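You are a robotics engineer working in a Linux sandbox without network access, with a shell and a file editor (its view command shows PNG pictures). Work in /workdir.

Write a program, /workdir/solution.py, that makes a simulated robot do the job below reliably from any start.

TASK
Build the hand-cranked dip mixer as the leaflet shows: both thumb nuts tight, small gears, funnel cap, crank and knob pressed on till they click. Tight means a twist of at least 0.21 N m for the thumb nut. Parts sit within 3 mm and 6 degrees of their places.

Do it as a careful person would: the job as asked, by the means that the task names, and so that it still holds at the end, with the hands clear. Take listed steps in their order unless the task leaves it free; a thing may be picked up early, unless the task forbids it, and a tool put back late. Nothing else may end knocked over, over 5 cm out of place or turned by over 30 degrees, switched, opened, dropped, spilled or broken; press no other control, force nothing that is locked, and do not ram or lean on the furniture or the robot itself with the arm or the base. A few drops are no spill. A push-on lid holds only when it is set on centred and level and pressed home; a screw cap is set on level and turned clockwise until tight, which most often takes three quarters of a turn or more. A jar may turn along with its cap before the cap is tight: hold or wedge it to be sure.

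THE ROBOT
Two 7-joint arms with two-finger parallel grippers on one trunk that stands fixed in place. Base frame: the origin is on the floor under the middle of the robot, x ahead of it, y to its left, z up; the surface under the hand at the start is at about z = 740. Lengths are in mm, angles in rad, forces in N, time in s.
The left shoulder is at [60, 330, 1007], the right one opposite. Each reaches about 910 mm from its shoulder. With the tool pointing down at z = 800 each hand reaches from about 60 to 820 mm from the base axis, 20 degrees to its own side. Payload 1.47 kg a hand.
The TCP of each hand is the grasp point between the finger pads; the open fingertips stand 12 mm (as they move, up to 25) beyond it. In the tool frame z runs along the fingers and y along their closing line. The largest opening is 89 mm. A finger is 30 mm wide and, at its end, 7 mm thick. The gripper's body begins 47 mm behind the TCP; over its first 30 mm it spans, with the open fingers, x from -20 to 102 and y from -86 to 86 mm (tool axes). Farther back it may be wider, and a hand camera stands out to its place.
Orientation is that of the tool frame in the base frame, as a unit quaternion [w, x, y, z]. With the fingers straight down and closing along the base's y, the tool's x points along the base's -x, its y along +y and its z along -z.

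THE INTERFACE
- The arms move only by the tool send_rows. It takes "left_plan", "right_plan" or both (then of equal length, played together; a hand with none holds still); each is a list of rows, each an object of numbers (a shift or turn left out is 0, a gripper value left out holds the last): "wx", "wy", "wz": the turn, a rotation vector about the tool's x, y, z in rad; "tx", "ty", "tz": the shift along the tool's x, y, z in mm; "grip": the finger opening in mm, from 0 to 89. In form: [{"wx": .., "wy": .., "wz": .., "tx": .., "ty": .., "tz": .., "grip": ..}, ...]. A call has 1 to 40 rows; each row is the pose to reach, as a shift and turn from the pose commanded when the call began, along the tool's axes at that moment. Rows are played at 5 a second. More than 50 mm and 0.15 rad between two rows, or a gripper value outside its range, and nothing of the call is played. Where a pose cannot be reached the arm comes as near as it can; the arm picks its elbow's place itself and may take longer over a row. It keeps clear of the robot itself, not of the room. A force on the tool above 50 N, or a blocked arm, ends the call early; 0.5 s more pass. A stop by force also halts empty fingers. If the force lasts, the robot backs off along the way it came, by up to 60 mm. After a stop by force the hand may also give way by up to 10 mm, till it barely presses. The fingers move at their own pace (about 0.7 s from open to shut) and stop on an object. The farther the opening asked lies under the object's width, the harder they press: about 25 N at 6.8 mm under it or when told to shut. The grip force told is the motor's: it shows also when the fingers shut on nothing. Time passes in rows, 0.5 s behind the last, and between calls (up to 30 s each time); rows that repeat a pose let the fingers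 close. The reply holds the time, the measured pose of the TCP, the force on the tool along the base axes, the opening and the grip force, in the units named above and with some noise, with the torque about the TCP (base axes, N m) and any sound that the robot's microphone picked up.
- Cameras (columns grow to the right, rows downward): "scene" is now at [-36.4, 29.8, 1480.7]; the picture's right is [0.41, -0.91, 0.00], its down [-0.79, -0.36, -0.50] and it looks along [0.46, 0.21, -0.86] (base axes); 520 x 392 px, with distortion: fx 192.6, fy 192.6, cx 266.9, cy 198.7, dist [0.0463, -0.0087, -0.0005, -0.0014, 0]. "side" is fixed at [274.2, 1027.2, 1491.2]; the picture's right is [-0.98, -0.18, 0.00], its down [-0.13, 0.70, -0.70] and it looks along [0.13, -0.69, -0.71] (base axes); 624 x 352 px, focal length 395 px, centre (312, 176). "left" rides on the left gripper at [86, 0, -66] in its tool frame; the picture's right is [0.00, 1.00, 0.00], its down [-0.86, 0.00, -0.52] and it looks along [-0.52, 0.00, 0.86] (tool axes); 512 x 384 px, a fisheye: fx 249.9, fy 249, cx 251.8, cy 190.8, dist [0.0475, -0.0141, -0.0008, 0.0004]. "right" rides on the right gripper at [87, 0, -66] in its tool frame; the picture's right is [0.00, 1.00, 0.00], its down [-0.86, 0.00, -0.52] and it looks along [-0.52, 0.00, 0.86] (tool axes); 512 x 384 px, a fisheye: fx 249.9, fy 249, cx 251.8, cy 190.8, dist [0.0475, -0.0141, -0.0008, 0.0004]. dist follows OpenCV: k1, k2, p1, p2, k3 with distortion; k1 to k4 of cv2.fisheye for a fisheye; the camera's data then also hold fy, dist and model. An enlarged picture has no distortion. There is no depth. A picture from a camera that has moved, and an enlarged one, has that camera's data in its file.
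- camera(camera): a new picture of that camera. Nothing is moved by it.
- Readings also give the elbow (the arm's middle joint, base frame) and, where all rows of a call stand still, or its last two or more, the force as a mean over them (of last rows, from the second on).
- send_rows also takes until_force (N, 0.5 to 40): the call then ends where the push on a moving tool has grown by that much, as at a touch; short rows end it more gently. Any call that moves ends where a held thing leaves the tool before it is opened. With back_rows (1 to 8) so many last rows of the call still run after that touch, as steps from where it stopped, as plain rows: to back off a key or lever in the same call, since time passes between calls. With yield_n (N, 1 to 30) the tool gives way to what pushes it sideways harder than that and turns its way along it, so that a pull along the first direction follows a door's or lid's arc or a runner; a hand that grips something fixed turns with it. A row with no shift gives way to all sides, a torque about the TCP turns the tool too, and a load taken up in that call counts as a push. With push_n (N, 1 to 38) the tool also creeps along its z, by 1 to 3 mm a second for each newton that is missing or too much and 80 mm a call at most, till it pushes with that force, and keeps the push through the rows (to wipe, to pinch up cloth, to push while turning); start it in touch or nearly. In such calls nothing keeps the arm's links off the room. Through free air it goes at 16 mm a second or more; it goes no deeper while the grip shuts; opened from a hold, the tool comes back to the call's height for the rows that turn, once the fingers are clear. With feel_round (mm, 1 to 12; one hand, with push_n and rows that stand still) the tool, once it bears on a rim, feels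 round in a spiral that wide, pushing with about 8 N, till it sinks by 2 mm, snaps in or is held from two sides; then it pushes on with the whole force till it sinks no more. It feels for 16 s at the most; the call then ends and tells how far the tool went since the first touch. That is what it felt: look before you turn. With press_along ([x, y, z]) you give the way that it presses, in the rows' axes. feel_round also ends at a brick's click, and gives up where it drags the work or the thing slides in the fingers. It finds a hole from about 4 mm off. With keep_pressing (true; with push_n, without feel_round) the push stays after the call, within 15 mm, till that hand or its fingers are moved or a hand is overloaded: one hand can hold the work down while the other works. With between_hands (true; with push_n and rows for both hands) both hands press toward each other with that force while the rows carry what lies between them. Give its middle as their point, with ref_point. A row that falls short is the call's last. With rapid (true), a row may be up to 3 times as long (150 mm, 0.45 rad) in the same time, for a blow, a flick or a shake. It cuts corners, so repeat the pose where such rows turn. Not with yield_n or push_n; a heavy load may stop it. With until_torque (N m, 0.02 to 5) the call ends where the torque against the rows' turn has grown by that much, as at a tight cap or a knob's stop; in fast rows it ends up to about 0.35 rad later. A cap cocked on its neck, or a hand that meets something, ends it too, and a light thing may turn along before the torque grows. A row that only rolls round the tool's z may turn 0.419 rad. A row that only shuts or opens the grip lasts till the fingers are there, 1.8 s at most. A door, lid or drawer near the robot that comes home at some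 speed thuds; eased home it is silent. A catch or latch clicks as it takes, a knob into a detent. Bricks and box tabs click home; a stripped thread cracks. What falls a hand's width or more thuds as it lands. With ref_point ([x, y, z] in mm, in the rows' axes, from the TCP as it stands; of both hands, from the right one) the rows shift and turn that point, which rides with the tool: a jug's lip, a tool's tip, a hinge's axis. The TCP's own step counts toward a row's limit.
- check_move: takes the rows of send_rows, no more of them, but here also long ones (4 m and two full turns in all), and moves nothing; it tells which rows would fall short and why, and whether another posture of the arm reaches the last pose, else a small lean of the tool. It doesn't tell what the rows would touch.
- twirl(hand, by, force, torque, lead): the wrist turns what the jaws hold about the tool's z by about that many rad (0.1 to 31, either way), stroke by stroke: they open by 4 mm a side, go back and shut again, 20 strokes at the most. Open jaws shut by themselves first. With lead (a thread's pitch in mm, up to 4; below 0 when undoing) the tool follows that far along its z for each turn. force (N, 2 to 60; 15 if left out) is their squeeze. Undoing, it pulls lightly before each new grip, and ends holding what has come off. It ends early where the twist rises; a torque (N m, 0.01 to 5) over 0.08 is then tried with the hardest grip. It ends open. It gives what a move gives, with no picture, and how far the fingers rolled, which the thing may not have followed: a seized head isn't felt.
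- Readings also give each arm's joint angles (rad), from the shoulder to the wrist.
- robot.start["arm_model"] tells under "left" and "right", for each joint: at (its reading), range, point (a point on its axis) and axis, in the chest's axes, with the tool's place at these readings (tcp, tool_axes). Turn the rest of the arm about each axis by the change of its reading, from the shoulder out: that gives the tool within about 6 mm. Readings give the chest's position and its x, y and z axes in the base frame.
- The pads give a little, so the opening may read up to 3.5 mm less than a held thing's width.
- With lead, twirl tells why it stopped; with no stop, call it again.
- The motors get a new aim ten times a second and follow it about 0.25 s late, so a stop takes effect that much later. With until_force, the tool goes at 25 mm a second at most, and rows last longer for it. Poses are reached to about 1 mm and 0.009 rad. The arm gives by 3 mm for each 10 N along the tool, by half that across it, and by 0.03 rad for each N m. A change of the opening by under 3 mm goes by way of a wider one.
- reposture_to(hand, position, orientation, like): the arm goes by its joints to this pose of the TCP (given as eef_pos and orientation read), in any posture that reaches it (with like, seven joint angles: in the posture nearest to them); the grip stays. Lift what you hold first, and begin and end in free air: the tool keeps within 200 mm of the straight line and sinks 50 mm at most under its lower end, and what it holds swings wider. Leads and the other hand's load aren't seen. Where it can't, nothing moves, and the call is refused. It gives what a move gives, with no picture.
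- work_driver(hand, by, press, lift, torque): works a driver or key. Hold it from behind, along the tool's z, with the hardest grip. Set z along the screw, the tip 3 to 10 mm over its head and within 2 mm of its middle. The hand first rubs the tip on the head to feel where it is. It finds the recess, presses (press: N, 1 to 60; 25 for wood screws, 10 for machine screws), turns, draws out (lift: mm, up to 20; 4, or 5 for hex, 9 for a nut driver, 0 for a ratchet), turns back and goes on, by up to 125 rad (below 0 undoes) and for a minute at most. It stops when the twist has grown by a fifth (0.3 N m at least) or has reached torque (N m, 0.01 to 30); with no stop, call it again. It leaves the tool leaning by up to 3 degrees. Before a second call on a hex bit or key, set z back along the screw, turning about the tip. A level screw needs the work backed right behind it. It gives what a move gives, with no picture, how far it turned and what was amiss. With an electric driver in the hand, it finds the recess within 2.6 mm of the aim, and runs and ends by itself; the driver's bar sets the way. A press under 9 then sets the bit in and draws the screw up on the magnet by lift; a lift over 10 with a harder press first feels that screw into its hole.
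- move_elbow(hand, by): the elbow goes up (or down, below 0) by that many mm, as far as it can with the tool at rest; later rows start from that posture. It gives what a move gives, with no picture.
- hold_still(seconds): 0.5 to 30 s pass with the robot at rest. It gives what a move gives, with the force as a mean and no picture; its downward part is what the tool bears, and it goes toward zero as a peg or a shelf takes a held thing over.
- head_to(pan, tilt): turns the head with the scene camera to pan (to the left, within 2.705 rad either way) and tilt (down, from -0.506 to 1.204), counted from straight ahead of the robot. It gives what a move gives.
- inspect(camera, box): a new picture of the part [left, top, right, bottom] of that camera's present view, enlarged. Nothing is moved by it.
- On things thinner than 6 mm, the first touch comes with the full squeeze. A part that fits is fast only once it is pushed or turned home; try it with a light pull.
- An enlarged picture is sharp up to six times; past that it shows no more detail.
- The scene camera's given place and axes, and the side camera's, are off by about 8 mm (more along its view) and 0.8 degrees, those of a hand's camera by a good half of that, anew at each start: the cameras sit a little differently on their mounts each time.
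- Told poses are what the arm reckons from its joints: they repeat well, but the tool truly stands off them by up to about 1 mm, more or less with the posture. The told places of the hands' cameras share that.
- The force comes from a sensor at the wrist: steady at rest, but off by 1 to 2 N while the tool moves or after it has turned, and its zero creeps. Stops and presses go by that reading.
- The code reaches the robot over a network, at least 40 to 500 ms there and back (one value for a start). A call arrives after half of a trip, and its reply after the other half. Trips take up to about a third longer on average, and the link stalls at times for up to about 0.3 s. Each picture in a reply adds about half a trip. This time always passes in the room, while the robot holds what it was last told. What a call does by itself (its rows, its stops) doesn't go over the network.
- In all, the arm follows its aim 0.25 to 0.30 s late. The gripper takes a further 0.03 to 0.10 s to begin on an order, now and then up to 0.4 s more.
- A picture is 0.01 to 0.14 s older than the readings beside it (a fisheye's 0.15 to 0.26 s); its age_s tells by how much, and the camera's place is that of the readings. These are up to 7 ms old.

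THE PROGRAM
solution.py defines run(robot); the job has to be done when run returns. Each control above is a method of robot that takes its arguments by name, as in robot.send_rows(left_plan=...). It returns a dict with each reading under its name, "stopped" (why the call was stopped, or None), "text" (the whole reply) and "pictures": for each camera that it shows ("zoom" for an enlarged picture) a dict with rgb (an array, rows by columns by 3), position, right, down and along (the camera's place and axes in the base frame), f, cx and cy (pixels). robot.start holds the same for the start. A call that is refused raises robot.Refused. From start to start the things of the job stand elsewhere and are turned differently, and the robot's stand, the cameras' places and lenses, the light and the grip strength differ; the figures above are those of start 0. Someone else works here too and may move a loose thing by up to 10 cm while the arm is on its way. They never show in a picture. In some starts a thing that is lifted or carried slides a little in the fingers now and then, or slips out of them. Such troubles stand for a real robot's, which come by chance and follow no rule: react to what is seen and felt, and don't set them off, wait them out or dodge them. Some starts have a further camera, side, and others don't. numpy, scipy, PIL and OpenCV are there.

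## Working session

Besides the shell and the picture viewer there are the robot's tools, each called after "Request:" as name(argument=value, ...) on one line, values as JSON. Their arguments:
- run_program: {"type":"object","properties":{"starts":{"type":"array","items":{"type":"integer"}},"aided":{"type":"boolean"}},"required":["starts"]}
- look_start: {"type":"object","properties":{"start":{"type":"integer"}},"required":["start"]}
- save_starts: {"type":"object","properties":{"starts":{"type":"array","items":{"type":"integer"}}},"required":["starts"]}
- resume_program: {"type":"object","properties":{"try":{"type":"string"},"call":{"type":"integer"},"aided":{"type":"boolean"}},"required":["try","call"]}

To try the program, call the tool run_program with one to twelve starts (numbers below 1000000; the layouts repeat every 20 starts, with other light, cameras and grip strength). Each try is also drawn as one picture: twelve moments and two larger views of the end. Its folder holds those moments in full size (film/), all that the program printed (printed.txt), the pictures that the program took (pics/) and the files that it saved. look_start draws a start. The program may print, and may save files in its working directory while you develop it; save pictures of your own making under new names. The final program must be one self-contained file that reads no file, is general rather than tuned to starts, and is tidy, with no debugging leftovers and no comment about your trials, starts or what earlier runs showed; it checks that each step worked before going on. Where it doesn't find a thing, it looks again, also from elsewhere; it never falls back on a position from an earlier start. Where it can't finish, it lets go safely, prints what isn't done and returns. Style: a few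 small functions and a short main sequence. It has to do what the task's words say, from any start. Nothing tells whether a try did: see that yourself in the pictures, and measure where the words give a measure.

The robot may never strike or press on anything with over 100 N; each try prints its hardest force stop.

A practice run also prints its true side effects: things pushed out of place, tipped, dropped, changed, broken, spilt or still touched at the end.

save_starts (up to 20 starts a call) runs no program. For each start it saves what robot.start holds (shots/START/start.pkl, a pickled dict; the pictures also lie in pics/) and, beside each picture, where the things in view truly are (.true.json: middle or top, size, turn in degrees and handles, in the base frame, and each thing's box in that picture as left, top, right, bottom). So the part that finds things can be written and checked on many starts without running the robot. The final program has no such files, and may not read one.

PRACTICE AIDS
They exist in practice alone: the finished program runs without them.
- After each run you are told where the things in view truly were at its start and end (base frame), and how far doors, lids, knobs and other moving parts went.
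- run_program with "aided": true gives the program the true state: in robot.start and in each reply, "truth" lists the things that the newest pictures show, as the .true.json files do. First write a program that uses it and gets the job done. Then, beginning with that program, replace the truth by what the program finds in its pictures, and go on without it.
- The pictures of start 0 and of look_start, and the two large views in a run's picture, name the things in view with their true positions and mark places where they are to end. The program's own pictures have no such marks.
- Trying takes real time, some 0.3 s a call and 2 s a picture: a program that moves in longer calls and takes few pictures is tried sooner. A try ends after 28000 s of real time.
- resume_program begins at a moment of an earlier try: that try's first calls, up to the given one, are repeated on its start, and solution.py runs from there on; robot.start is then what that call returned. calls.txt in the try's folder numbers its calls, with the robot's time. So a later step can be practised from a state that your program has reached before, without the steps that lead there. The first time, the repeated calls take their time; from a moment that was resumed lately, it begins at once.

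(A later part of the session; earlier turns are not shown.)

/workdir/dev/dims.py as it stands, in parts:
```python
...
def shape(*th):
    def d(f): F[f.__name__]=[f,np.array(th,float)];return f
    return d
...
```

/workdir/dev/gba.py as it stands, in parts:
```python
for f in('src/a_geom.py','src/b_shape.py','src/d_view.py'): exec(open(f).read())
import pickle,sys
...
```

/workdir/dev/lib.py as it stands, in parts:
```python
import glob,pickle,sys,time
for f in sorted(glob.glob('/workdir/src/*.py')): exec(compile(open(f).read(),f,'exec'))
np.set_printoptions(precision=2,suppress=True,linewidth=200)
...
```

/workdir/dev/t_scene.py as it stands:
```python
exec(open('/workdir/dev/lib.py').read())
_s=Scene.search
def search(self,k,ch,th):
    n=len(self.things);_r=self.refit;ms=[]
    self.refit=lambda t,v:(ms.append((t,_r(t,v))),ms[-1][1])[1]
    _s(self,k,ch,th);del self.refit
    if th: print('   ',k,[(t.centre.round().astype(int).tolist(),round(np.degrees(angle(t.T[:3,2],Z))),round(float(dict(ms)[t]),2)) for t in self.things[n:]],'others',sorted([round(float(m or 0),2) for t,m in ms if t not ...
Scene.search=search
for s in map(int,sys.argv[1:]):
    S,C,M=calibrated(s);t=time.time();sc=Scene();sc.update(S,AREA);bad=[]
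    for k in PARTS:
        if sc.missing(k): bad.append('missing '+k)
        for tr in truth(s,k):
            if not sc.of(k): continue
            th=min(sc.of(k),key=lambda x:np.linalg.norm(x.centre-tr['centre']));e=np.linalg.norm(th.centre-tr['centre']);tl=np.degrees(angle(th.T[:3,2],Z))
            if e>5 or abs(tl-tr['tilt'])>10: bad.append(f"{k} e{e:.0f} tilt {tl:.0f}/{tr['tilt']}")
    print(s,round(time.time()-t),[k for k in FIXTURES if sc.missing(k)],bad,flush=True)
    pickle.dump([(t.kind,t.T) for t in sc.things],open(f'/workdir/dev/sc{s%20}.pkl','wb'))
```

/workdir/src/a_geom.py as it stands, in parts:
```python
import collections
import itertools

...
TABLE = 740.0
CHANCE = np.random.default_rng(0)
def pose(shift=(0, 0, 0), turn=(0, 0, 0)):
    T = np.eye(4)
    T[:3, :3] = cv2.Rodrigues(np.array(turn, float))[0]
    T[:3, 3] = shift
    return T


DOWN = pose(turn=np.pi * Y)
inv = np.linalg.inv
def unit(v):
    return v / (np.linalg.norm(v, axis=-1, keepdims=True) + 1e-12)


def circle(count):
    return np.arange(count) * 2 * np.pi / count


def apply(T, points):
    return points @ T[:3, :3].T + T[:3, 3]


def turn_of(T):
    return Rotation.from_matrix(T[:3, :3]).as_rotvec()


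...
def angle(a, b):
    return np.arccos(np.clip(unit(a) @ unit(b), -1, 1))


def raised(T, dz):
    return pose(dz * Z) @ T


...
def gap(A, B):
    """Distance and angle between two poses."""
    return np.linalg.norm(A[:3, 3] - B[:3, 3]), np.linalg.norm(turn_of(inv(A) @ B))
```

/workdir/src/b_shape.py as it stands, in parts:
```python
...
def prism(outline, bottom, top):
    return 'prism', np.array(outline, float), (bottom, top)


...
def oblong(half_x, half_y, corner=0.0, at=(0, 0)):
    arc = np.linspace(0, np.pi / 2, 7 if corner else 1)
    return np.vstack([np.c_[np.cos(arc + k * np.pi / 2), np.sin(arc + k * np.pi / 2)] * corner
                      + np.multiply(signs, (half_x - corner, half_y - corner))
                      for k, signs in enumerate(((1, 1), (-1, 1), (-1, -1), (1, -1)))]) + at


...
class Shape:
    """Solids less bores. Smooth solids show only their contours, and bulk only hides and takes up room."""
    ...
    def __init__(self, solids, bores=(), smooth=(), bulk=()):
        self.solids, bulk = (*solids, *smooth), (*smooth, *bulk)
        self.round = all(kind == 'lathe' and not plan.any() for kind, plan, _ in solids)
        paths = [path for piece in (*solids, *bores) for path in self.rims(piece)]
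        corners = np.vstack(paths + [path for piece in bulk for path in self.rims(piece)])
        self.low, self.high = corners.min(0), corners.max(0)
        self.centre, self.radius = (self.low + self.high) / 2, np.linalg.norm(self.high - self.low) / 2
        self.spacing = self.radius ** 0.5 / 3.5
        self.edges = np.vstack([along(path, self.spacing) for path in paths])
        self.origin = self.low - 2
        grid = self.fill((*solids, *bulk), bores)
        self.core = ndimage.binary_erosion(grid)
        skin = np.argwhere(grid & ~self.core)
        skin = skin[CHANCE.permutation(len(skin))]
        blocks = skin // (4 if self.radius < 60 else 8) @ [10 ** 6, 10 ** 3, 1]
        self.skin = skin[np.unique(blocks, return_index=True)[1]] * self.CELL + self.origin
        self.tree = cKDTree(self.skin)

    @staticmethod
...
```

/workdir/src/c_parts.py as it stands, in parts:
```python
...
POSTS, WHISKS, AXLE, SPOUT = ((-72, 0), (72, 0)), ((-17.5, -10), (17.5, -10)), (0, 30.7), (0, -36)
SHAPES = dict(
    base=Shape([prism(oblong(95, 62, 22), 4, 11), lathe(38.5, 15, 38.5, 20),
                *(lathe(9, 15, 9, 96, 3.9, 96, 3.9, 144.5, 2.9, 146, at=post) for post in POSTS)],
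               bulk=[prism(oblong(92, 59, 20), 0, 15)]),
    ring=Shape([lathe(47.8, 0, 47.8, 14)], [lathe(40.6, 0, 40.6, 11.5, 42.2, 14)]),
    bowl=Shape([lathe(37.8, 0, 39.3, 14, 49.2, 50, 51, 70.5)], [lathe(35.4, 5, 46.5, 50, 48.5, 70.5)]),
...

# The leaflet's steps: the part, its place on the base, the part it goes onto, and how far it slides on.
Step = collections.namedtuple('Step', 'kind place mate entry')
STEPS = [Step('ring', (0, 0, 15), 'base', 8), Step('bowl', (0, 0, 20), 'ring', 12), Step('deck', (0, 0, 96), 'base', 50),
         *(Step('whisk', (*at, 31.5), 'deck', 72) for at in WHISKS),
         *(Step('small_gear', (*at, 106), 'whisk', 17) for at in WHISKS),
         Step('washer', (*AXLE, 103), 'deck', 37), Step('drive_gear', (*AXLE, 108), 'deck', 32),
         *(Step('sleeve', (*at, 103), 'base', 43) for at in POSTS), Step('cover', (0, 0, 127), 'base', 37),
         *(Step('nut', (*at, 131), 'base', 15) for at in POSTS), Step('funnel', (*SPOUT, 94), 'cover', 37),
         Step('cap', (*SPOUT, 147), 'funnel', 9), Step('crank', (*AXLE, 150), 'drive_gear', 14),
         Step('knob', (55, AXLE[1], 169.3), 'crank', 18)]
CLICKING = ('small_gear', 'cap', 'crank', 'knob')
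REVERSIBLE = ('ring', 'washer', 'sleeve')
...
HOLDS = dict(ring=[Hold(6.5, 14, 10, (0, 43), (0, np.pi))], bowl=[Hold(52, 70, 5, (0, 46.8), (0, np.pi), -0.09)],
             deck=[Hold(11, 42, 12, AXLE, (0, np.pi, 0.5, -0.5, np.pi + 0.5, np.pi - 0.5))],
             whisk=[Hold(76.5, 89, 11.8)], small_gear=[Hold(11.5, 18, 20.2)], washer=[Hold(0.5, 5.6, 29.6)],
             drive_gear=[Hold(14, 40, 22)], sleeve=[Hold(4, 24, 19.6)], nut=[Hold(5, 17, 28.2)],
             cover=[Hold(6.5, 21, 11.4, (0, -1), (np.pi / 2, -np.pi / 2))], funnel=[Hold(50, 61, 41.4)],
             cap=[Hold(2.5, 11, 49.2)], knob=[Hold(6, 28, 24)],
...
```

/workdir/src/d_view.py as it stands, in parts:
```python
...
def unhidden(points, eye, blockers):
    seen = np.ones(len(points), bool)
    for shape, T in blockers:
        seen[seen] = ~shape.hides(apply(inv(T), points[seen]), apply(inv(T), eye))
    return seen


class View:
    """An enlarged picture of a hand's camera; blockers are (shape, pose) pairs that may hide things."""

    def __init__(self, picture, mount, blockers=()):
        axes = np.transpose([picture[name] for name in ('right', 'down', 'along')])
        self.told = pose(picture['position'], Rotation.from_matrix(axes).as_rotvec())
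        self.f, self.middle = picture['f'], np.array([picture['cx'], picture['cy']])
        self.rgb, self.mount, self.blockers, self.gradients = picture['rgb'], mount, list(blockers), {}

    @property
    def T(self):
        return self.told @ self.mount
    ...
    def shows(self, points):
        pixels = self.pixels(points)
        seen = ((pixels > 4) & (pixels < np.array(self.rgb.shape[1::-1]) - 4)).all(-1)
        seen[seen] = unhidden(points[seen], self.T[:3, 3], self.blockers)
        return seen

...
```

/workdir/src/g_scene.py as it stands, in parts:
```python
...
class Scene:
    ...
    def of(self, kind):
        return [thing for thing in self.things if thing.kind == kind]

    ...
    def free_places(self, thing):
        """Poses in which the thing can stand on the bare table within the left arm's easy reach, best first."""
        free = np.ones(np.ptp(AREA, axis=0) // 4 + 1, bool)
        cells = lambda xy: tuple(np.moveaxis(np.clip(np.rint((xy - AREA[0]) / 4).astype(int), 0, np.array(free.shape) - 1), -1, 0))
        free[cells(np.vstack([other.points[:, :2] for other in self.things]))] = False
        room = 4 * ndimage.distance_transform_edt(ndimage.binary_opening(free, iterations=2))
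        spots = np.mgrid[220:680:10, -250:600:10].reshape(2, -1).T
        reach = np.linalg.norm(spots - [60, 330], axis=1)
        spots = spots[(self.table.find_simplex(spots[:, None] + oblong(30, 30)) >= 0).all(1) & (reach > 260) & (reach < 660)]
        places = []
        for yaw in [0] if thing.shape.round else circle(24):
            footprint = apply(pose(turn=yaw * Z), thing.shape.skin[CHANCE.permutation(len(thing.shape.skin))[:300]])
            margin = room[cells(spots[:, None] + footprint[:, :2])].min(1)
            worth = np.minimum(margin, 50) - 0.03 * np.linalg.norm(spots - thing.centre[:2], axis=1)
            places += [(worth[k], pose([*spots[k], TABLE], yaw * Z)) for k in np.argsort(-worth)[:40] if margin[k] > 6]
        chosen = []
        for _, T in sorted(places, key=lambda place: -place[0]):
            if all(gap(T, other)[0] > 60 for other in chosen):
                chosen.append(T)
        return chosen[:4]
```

View /workdir/dev/o.png

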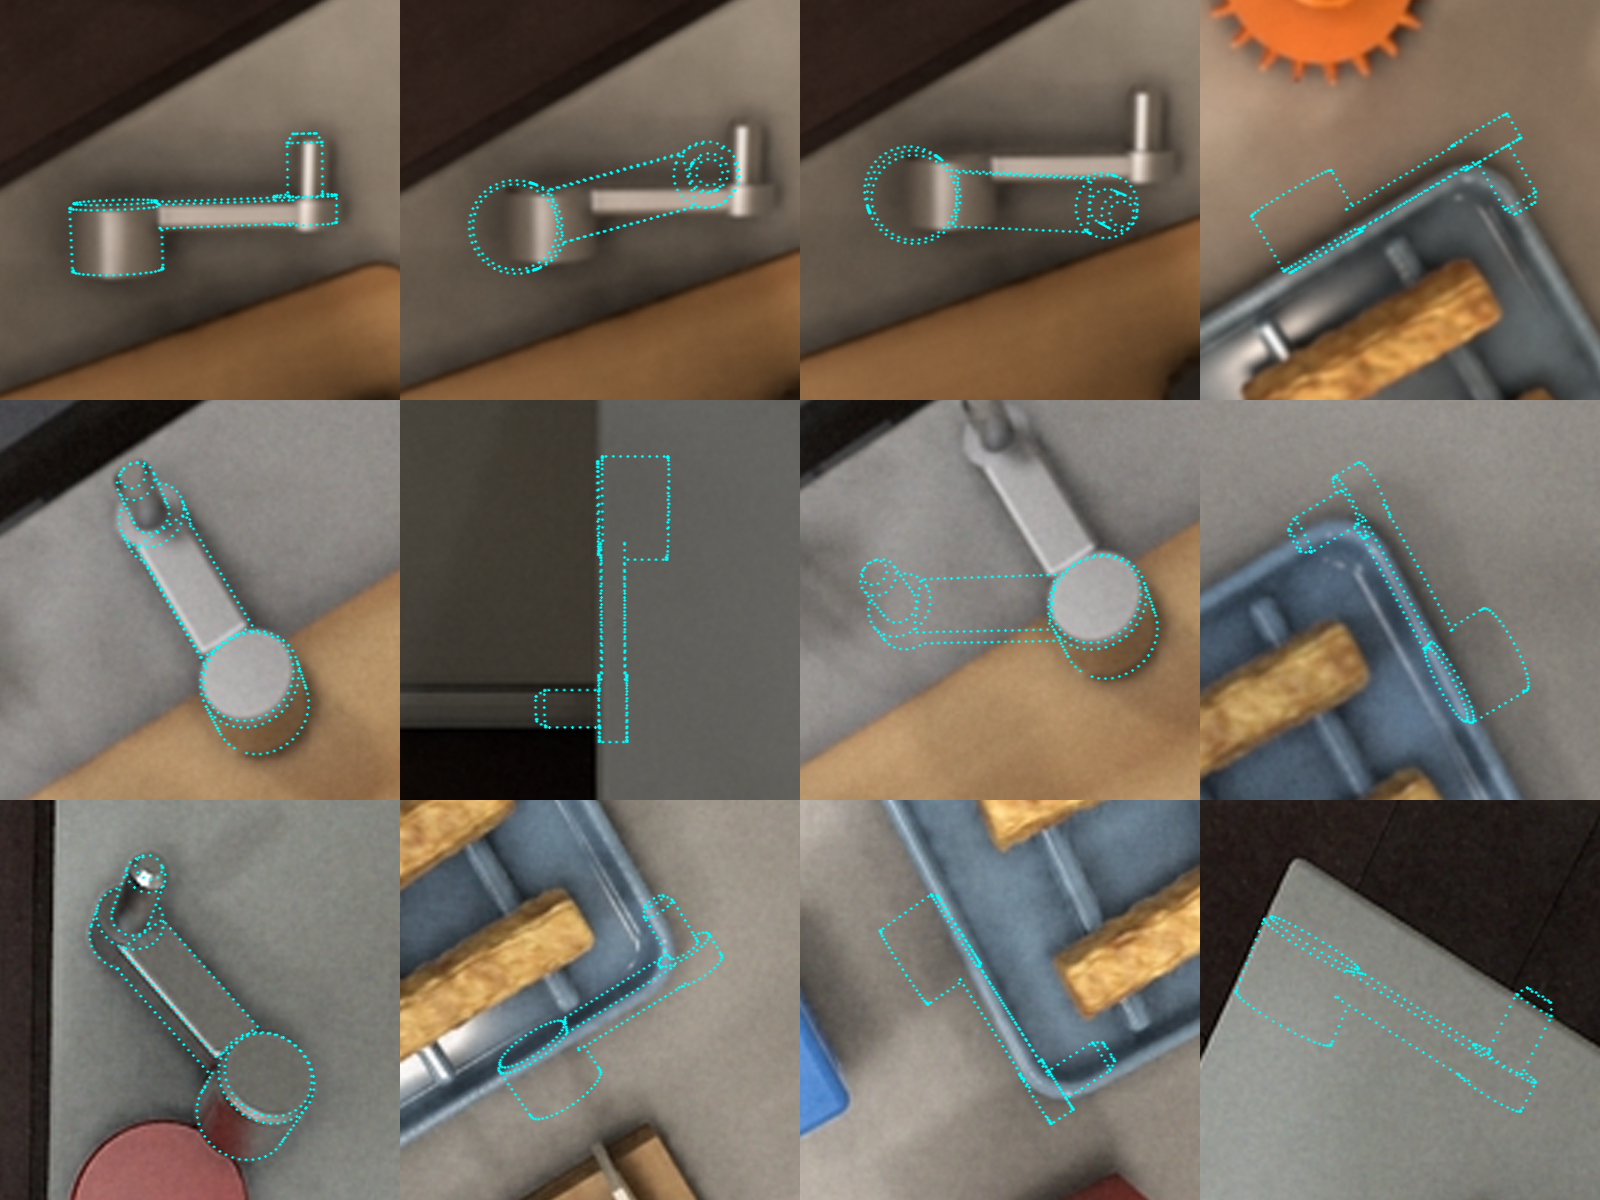

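```bash
cd /workdir && export OMP_NUM_THREADS=1 OPENBLAS_NUM_THREADS=1 && mkdir -p dev/frozen && cp src/*.py dev/frozen/ && sed 's#/workdir/src/#/workdir/dev/frozen/#' dev/lib.py > dev/libf.py && sed 's#dev/lib.py#dev/libf.py#' dev/t_scene.py > dev/t_scenef.py && (nohup python3 dev/t_scenef.py 46 29 34 40 21 22 43 24 25 27 28 30 31 32 33 35 36 37 38 39 > dev/t_scene.log 2>&1 &) ; sleep 1; cat runs/012_start*/printed.txt | head -30; cat runs/012_start38/calls.txt 2>/dev/null | head -12; ls runs | tail -3
```

```text
t 120.8
left 0 [True, True, True, True, True, True]
right 0.2 [True, True, True, True, True, True]
t 187.2
t 88.3
left 0 [True, True, True, True, True, True]
right 0 [True, True, True, True, True, True]
t 143.2
t 105.0
left 0 [True, True, True, True, True, True]
right 0.2 [True, True, True, True, True, True]
t 167.5
t 106.1
left 0 [True, True, True, True, True, True]
right 0 [True, True, True, True, True, True]
t 166.9
t 122.0
left 0 [True, True, True, True, True, True]
right 0 [True, True, True, True, True, True]
t 188.3
t 105.8
left 0 [True, True, True, True, True, True]
right 0.2 [True, True, True, True, True, True]
t 167.2
t 117.7
left 0 [True, True, True, True, True, True]
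right 0 [True, True, True, True, True, True]
t 182.6
012_start36
012_start37
012_start39
```

```bash
cd /workdir && python3 - <<'E'
import re
p='src/d_view.py';s=open(p).read()
s=s.replace('''    """An enlarged picture of a hand's camera; blockers are (shape, pose) pairs that may hide things."""

    def __init__(self, picture, mount, blockers=()):''','''    """An enlarged picture of a hand's camera; riders on the hand and other blockers are (shape, pose) pairs."""

    def __init__(self, picture, mount, riders):''')
s=s.replace("self.rgb, self.mount, self.blockers, self.gradients = picture['rgb'], mount, list(blockers), {}","self.rgb, self.mount, self.riders, self.blockers, self.gradients = picture['rgb'], mount, riders, [], {}")
s=s.replace("unhidden(points[seen], self.T[:3, 3], self.blockers)","unhidden(points[seen], self.T[:3, 3], self.riders + self.blockers)")
open(p,'w').write(s)

p='src/c_parts.py';s=open(p).read()
a=s.index("# The leaflet's steps");b=s.index("CLICKING =")
s=s[:a]+'''# The leaflet's steps: the part, its place on the base, the part it goes onto, and how far it slides on.
Step = collections.namedtuple('Step', 'kind place mate entry')
STEPS = [Step('ring', (0, 0, 15), 'base', 5), Step('bowl', (0, 0, 20), 'ring', 9), Step('deck', (0, 0, 96), 'base', 50),
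         *(Step('whisk', (*at, 31.5), 'deck', 72) for at in WHISKS),
         *(Step('small_gear', (*at, 106), 'whisk', 17) for at in WHISKS),
         Step('washer', (*AXLE, 103), 'deck', 37), Step('drive_gear', (*AXLE, 108), 'deck', 32),
         *(Step('sleeve', (*at, 103), 'base', 43) for at in POSTS), Step('cover', (0, 0, 127), 'base', 37),
         *(Step('nut', (*at, 131), 'base', 15) for at in POSTS), Step('funnel', (*SPOUT, 94), 'deck', 37),
         Step('cap', (*SPOUT, 147), 'funnel', 9), Step('crank', (*AXLE, 150), 'drive_gear', 14),
         Step('knob', (55, AXLE[1], 169.3), 'crank', 18)]
'''+s[b:]
open(p,'w').write(s)
E
cat > src/f_arm.py <<'E'


# ---------------------------------------------------------------- the arms

CAMERA, SIGHT = np.array([86.5, 0, -66]), np.array([-0.518, 0, 0.856])


class Trouble(Exception):
    """A step did not go as planned, and has to be begun again."""


def tip_of(width):
    """How far the fingertips stand beyond the TCP."""
    return np.sqrt(55 ** 2 - (width / 2 - 9) ** 2) - 30


def hand_boxes(width, spare=0):
    """Boxes round one half of the hand as its finger opens by spare: finger, backing, knuckles, body, camera, wrist."""
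    inner, outer, tip = width / 2, width / 2 + spare, tip_of(width)
    return np.array([[(-15, inner, tip - 42), (15, outer + 7, tip)], [(-8, inner, tip - 62), (8, outer + 14, tip - 10)],
                     [(-13, inner + 3, tip - 75), (13, outer + 27, tip - 42)], [(-13, 0, -110), (13, outer + 48, tip - 62)],
                     [(-38, 0, -160), (38, 54, -47)], [(-57, 0, -125), (110, 16, -62)], [(-52, 0, -300), (52, 52, -160)]])


def hand_distance(T, boxes, points):
    """How far the hand at T keeps from the points, up to 30 mm."""
    local = (points - T[:3, 3]) @ T[:3, :3]
    local[:, 1] = np.abs(local[:, 1])
    local = local[(local[:, 2] < 55) & (local[:, 1] < boxes[3, 1, 1] + 30) & (np.abs(local[:, 0] - 26) < 114)]
    outside = np.maximum(boxes[:, None, 0] - local, local - boxes[:, None, 1])
    return np.sqrt(np.min(np.sum(np.maximum(outside, 0) ** 2, axis=2), initial=900))


FINGER = Shape([prism(oblong(17, 4.5, at=(0, 3.5)), -45, 1.2), prism(oblong(9, 7, at=(0, 8)), -45, -8.5),
                prism(oblong(15, 14, at=(0, 14)), -80, -40)])


class Arm:
    """load is the thing that the hand holds, held its pose in the tool frame, and mount the camera's correction."""

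    def __init__(self, robot, side):
        self.robot, self.side, self.mount, self.load, self.held = robot, side, np.eye(4), None, None
        model, chest = robot.start['arm_model'][side], np.transpose(robot.start['chest axes'])
        self.points = np.array(model['point']) @ chest.T + robot.start['chest position']
        self.axes = unit(np.array(model['axis']) @ chest.T)
        self.rest, self.limits = np.array(model['at']), np.array(model['range'])
        self.read(robot.start)
        self.rest_tool = self.tool

    def read(self, reply):
        value = lambda name: np.array(reply[f'{self.side}_{name}'], float)
        self.tool = pose(value('eef_pos'), Rotation.from_quat(np.roll(value('orientation'), -1)).as_rotvec())
        self.joints, self.width, self.force = value('joint angles'), float(value('width')), value('contact_force')
        if self.load:
            self.load.T = self.tool @ self.held
        return reply

    def do(self, control, **arguments):
        try:
            return self.read(getattr(self.robot, control)(**arguments))
        except self.robot.Refused as refusal:
            raise Trouble(f'refused: {refusal}') from None

    def chain(self, joints):
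        """The tool's pose at these joint angles, and a point on each joint's axis with that axis."""
        T, points, axes = np.eye(4), [], []
        for point, axis, by in zip(self.points, self.axes, joints - self.rest):
            points.append(apply(T, point))
            axes.append(T[:3, :3] @ axis)
            step = pose(turn=axis * by)
            step[:3, 3] = point - step[:3, :3] @ point
            T = T @ step
        return T @ self.rest_tool, np.array(points), np.array(axes)

    def solve(self, goal):
        """Joint angles for the goal with the elbow up and room to move on, or None."""
        wrist = goal[:3, 3] - 247 * goal[:3, 2] - self.points[0]
        if np.linalg.norm(wrist) > 760:
            return None
        joints = np.array([np.arctan2(wrist[1], wrist[0]) * self.axes[0][2], 0, 0, 1.9, 0, 1.3, 0])
        T, _, axes = self.chain(joints)
        joints[6] = turn_of(goal @ inv(T)) @ axes[6]
        for _ in range(20):
            T, points, axes = self.chain(joints)
            error = np.r_[(goal[:3, 3] - T[:3, 3]) / 300, turn_of(goal @ inv(T))]
            if np.abs(error).max() < 2e-3:
                joints[6] = (joints[6] + np.pi) % (2 * np.pi) - np.pi
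                room = np.minimum(joints - self.limits[:, 0], self.limits[:, 1] - joints)
                roomy = (room > [0.2, 0.1, 0, 0.08, 0.2, 0.15, 0.25]).all() and joints[3] > 0.7 and joints[5] > 0.3
                return joints if roomy else None
            J = np.hstack([np.cross(axes, T[:3, 3] - points) / 300, axes]).T * [1, 1, 0, 1, 1, 1, 1]
            step = J.T @ np.linalg.solve(J @ J.T + 1e-3 * np.eye(6), error)
            joints += step * min(1, 0.5 / np.abs(step).max())
        return None

    def nearest(self, goals):
        """Of the goals that can be reached, the one that takes the least joint motion."""
        options = [(np.linalg.norm(joints - self.joints), goal) for goal in goals if (joints := self.solve(goal)) is not None]
        return min(options, key=lambda option: option[0], default=(0, None))[1]

    def jump(self, goal, joints):
        """Goes to the goal by the joints."""
        orientation = np.roll(Rotation.from_matrix(goal[:3, :3]).as_quat(), 1)
        return self.do('reposture_to', hand=self.side, position=goal[:3, 3].tolist(),
                       orientation=orientation.tolist(), like=joints.tolist())

    def move(self, goal, step=30, wait=0, **options):
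        """Goes straight to the goal, by step mm a row, and stays there for wait more rows."""
        change = inv(self.tool) @ goal
        change = np.r_[change[:3, 3], turn_of(change)]
        count = min(40 - wait, 1 + int(max(np.linalg.norm(change[:3]) / step, np.linalg.norm(change[3:]) / 0.12)))
        rows = [dict(zip(('tx', 'ty', 'tz', 'wx', 'wy', 'wz'), (change * min(1, (k + 1) / count)).tolist()))
                for k in range(count + wait)]
        return self.do('send_rows', **{self.side + '_plan': rows}, **options)

    def grip(self, width):
        return self.do('send_rows', **{self.side + '_plan': [{'grip': float(np.clip(width, 0, 89))}] * 2})

    def riders(self, tool, loaded=True):
        """The fingers and the opaque load as (shape, pose) pairs, were the hand at this pose."""
        finger = pose([0, self.width / 2, tip_of(self.width)])
        load = [(self.load.shape, tool @ self.held)] if loaded and self.load and self.load.kind != 'cover' else []
        return [(FINGER, tool @ pose(turn=turn * Z) @ finger) for turn in (0, np.pi)] + load

    def look(self, point, radius, loaded=True):
        """An enlarged picture of what lies within radius of the point."""
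        self.do('hold_still', seconds=0.5)
        ray = apply(inv(self.tool), point) - CAMERA
        aside, ahead = np.array([Y, np.cross(SIGHT, Y)]) @ ray, SIGHT @ ray
        half = np.clip(255 * radius / np.linalg.norm(ray), 40, 180)
        middle = np.array([252, 191]) + unit(aside) * 252 * np.arctan2(np.linalg.norm(aside), ahead)
        middle = np.clip(middle, half, np.array([512, 384]) - half)
        box = np.r_[middle - half, middle + half].astype(int).tolist()
        picture = self.robot.inspect(camera=self.side, box=box)['pictures']['zoom']
        return View(picture, self.mount, self.riders(self.tool, loaded))
E
cat > src/h_plan.py <<'E'


# ---------------------------------------------------------------- grips and ways

SPARE = 6
Grip = collections.namedtuple('Grip', 'cost T width tilt')
Plan = collections.namedtuple('Plan', 'cost arm grip take give')


class Room:
    """The table and the things that a hand and its load have to keep clear of."""

    def __init__(self, things):
        points = np.vstack([np.zeros(3), *(thing.points for thing in things)])
        self.points, self.tree = points[np.argsort(points[:, 2])], cKDTree(points)

    def clearance(self, T, boxes, load=()):
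        lowest = T[2, 3] + (boxes * [T[2, 0], -abs(T[2, 1]), T[2, 2]]).min(1).sum(1).min()
        free = min(lowest - TABLE + 2, hand_distance(T, boxes, self.points[self.points[:, 2].searchsorted(lowest - 30):]))
        if len(load):
            load = apply(T, load)
            free = min(free, self.tree.query(load, distance_upper_bound=30)[0].min(), load[:, 2].min() - TABLE)
        return free

    def clearance_of(self, arm, T):
        """The clearance of the hand at T as it is now, with what it holds."""
        load = apply(arm.held, arm.load.shape.sparse) if arm.load else ()
        return self.clearance(T, hand_boxes(arm.width), load)

    def backed(self, arm, T, way):
        """T, shifted along the way until the hand and its load are well clear of everything."""
        poses = [pose(way * by) @ T for by in range(20, 140, 5)]
        return next((T for T in poses if self.clearance_of(arm, T) > 12), poses[-1])


@functools.cache
def grips(kind):
    """The poses of the tool in the part's frame in which the pads hold it well, best first."""
    found = []
    for hold, tilt, rise, inset in itertools.product(HOLDS[kind], np.radians([0, 20, -20, 35, -35, 50, -50, 65, -65]),
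                                                     (0, 4, 8, 14), (15, 6)):
        height = hold.low + rise + inset * abs(np.sin(tilt))
        anchor = np.array([np.sign(tilt) * (inset - 15), 0, tip_of(hold.width)])
        for spin in hold.spins if hold.high - height >= 5 and (tilt or inset == 15) else ():
            T = pose((*hold.at, height), hold.lean * X) @ pose(turn=spin * Z) @ DOWN @ pose(turn=tilt * Y) @ pose(-anchor)
            cost = 3 * abs(tilt) + (tilt < 0) + (inset < 15) + 10 / (hold.high - height) + abs(np.sin(2 * spin))
            if all(hand_distance(T @ pose(-back * Z), hand_boxes(hold.width + 2 * SPARE), SHAPES[kind].skin) > 0 for back in (0, 15)):
                found.append(Grip(cost, T, hold.width, tilt))
    return sorted(found, key=lambda grip: grip.cost)


def alike(kind, T):
    """The poses in which a part stands just as it does in T."""
    flips = [np.eye(4), pose(SHAPES[kind].high[2] * Z, np.pi * X)][:1 + (kind in REVERSIBLE)]
    return [T @ flip @ pose(turn=yaw * Z) for flip in flips for yaw in (circle(24) if SHAPES[kind].round else [0])]


def handiest(arms, grip, poses, room, limit, whim=0):
    """For each arm that can use the grip on a part in one of the poses: the least cost under limit, and that pose."""
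    boxes, options, best = hand_boxes(grip.width, SPARE), [], {}
    for T in poses:
        tool = T @ grip.T
        lean = angle(tool[:3, 2], -Z)
        near = [arm for arm in arms if np.linalg.norm(tool[:3, 3] - 247 * tool[:3, 2] - arm.points[0]) < 740]
        cost = lean + 4 * abs(tool[2, 1]) + 3 * max(-tool[2, 0], 0) + whim * CHANCE.random()
        if near and lean < 1.16 and cost < limit and (free := room.clearance(tool, boxes)) > 0.8:
            options.append((cost, free, T, tool, near))
    for cost, free, T, tool, near in sorted(options, key=lambda option: option[0] + 6 / option[1]):
        near = [arm for arm in near if cost + 6 / free < best.get(arm, [limit])[0]]
        for arm in near:
            postures = [arm.solve(tool), arm.solve(raised(tool, 80)), arm.solve(tool @ pose(-60 * Z))]
            if any(joints is None for joints in postures) or np.ptp(postures, axis=0).max() > 1:
                continue
            for way, by in itertools.product([Z, -tool[:3, 2]][:1 + (tool[2, 2] > -0.99)], (15, 35, 60)):
                free = min(free, room.clearance(pose(way * by) @ tool, boxes))
            total = cost + 6 / max(free, 0.01) + 0.15 * abs(postures[0][6]) + 2 * max(1.1 - postures[1][3], 0)
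            if free > 0.8 and total < best.get(arm, [limit])[0]:
                best[arm] = total, T
    return best


def choose(arms, thing, seats, room, steepest=np.pi, whim=0):
    """The best arm and grip to take the thing with and give it one of the seats, or None."""
    best, limit, takes = None, 25, alike(thing.kind, thing.T)
    gives = [T for seat in seats for T in alike(thing.kind, seat)]
    for grip in grips(thing.kind):
        cost = grip.cost + whim * CHANCE.random()
        if abs(grip.tilt) <= steepest and (take := handiest(arms, grip, takes, room, limit - cost - 0.3, whim)):
            cheapest = min(option[0] for option in take.values())
            for arm, (more, give) in handiest(take, grip, gives, room, limit - cost - cheapest, whim).items():
                if cost + take[arm][0] + more < limit:
                    limit = cost + take[arm][0] + more
                    best = Plan(limit, arm, grip, take[arm][1], give)
    return best


def route(arm, goal, room):
    """Postures that lead the hand to the goal by the joints, as low as is clear."""
    def lifted(T, level):
        inward = unit((arm.points[0] - T[:3, 3]) * [1, 1, 0])
        options = (arm.solve(pose(inward * pull + (level - T[2, 3]) * Z) @ T) for pull in (0, 30, -30, 60, 100, 150, 220))
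        return list(itertools.islice((joints for joints in options if joints is not None), int(T[2, 3] < level - 15)))

    def margin(stops):
        poses = [arm.chain(joints)[0] for a, b in zip(stops, stops[1:])
                 for joints in np.linspace(a, b, 3 + int(np.abs((b - a) * [24, 24, 24, 24, 12, 12, 5]).max()))]
        away = lambda T: min(np.dot(gap(T, end), [1, 100]) for end in (arm.tool, goal))
        return min(room.clearance_of(arm, T) - min(22, 6 + away(T) / 5) for T in poses[1:])

    end, routes = arm.solve(goal), []
    if end is None:
        raise Trouble('out of reach')
    for level in (0, 860, 900, 950, 1000, 1050, 1100, 1170)[2 * (gap(arm.tool, goal)[0] > 220):]:
        stops = [arm.joints, *lifted(arm.tool, level), *lifted(goal, level), end]
        routes.append((margin(stops), stops))
        if routes[-1][0] > 0:
            break
    best, stops = max(routes, key=lambda option: option[0])
    if best < -5.9:
        raise Trouble('no clear way')
    return [joints for a, b in zip(stops, stops[1:]) for joints in np.linspace(a, b, 2 + int(np.abs(b - a)[:6].max()))[1:]]


def viewpoints(arm, tool, points, blockers, room):
    """Two poses round the tool's from which the hand's camera sees the points well."""
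    options, middle = [], points.mean(0)
    for back, side, away, rise in itertools.product((-50, 0, 50), (-130, -80, -40, 40, 80, 130), (50, 90), (0, 50, 100)):
        T = raised(tool @ pose((back, side, -away)), rise)
        eye = apply(T, CAMERA)
        seen = unit(points - eye) @ T[:3, :3] @ SIGHT > 0.72
        seen[seen] = unhidden(points[seen], eye, arm.riders(T) + blockers)
        worth = (seen.mean() + 0.01) / np.linalg.norm(eye - middle) ** 0.7 / (1 + (angle(eye - middle, Z) - 0.6) ** 2)
        options.append((worth, T, eye - middle))
    chosen = []
    for _, T, ray in sorted(options, key=lambda option: -option[0]):
        if all(angle(ray, other) > 0.4 for _, other in chosen) and room.clearance_of(arm, T) > 15 and arm.solve(T) is not None:
            chosen.append((T, ray))
            if len(chosen) == 2:
                return sorted((T for T, _ in chosen), key=lambda T: gap(T, arm.tool)[0])
    raise Trouble('no place to look from')
E
python3 - <<'E'
p='/workdir/src/a_geom.py';s=open(p).read()
s=s.replace("import itertools","import functools\nimport itertools")
open(p,'w').write(s)
p='/workdir/src/b_shape.py';s=open(p).read()
s=s.replace("        self.tree = cKDTree(self.skin)\n","        self.tree, self.sparse = cKDTree(self.skin), self.skin[CHANCE.permutation(len(self.skin))[:600]]\n")
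open(p,'w').write(s)
p='/workdir/src/g_scene.py';s=open(p).read()
s=s.replace("thing.shape.skin[CHANCE.permutation(len(thing.shape.skin))[:300]]","thing.shape.sparse")
open(p,'w').write(s)
E
python3 - <<'E'
import pickle
d=pickle.load(open('/workdir/shots/3/start.pkl','rb'));print(d.keys());print(d['arm_model']['left']['range'])
E
cat dev/t_scene.log
```

```text
dict_keys(['stopped', 'text', 'time_s', 'left_eef_pos', 'left_orientation', 'left_contact_force', 'left_wrist_torque', 'left_width', 'left_grasp_force', 'left_joint angles', 'left_elbow', 'right_eef_pos', 'right_orientation', 'right_contact_force', 'right_wrist_torque', 'right_width', 'right_grasp_force', 'right_joint angles', 'right_elbow', 'chest position', 'chest axes', 'head pan, tilt', 'pictures', 'arm_model'])
[[-3.05433, 3.05433], [-2.02458, 2.05949], [-3.05433, 3.05433], [-0.05236, 3.15905], [-3.05433, 3.05433], [-1.65806, 3.10669], [-3.05433, 3.05433]]
    drive_gear [([624, -368, 766], 2, 0.53)] others [0.35, 0.23, 0.21]
    crank [([312, -109, 748], 94, 0.42)] others [0.37, 0.34, 0.31]
46 52 [] []
```

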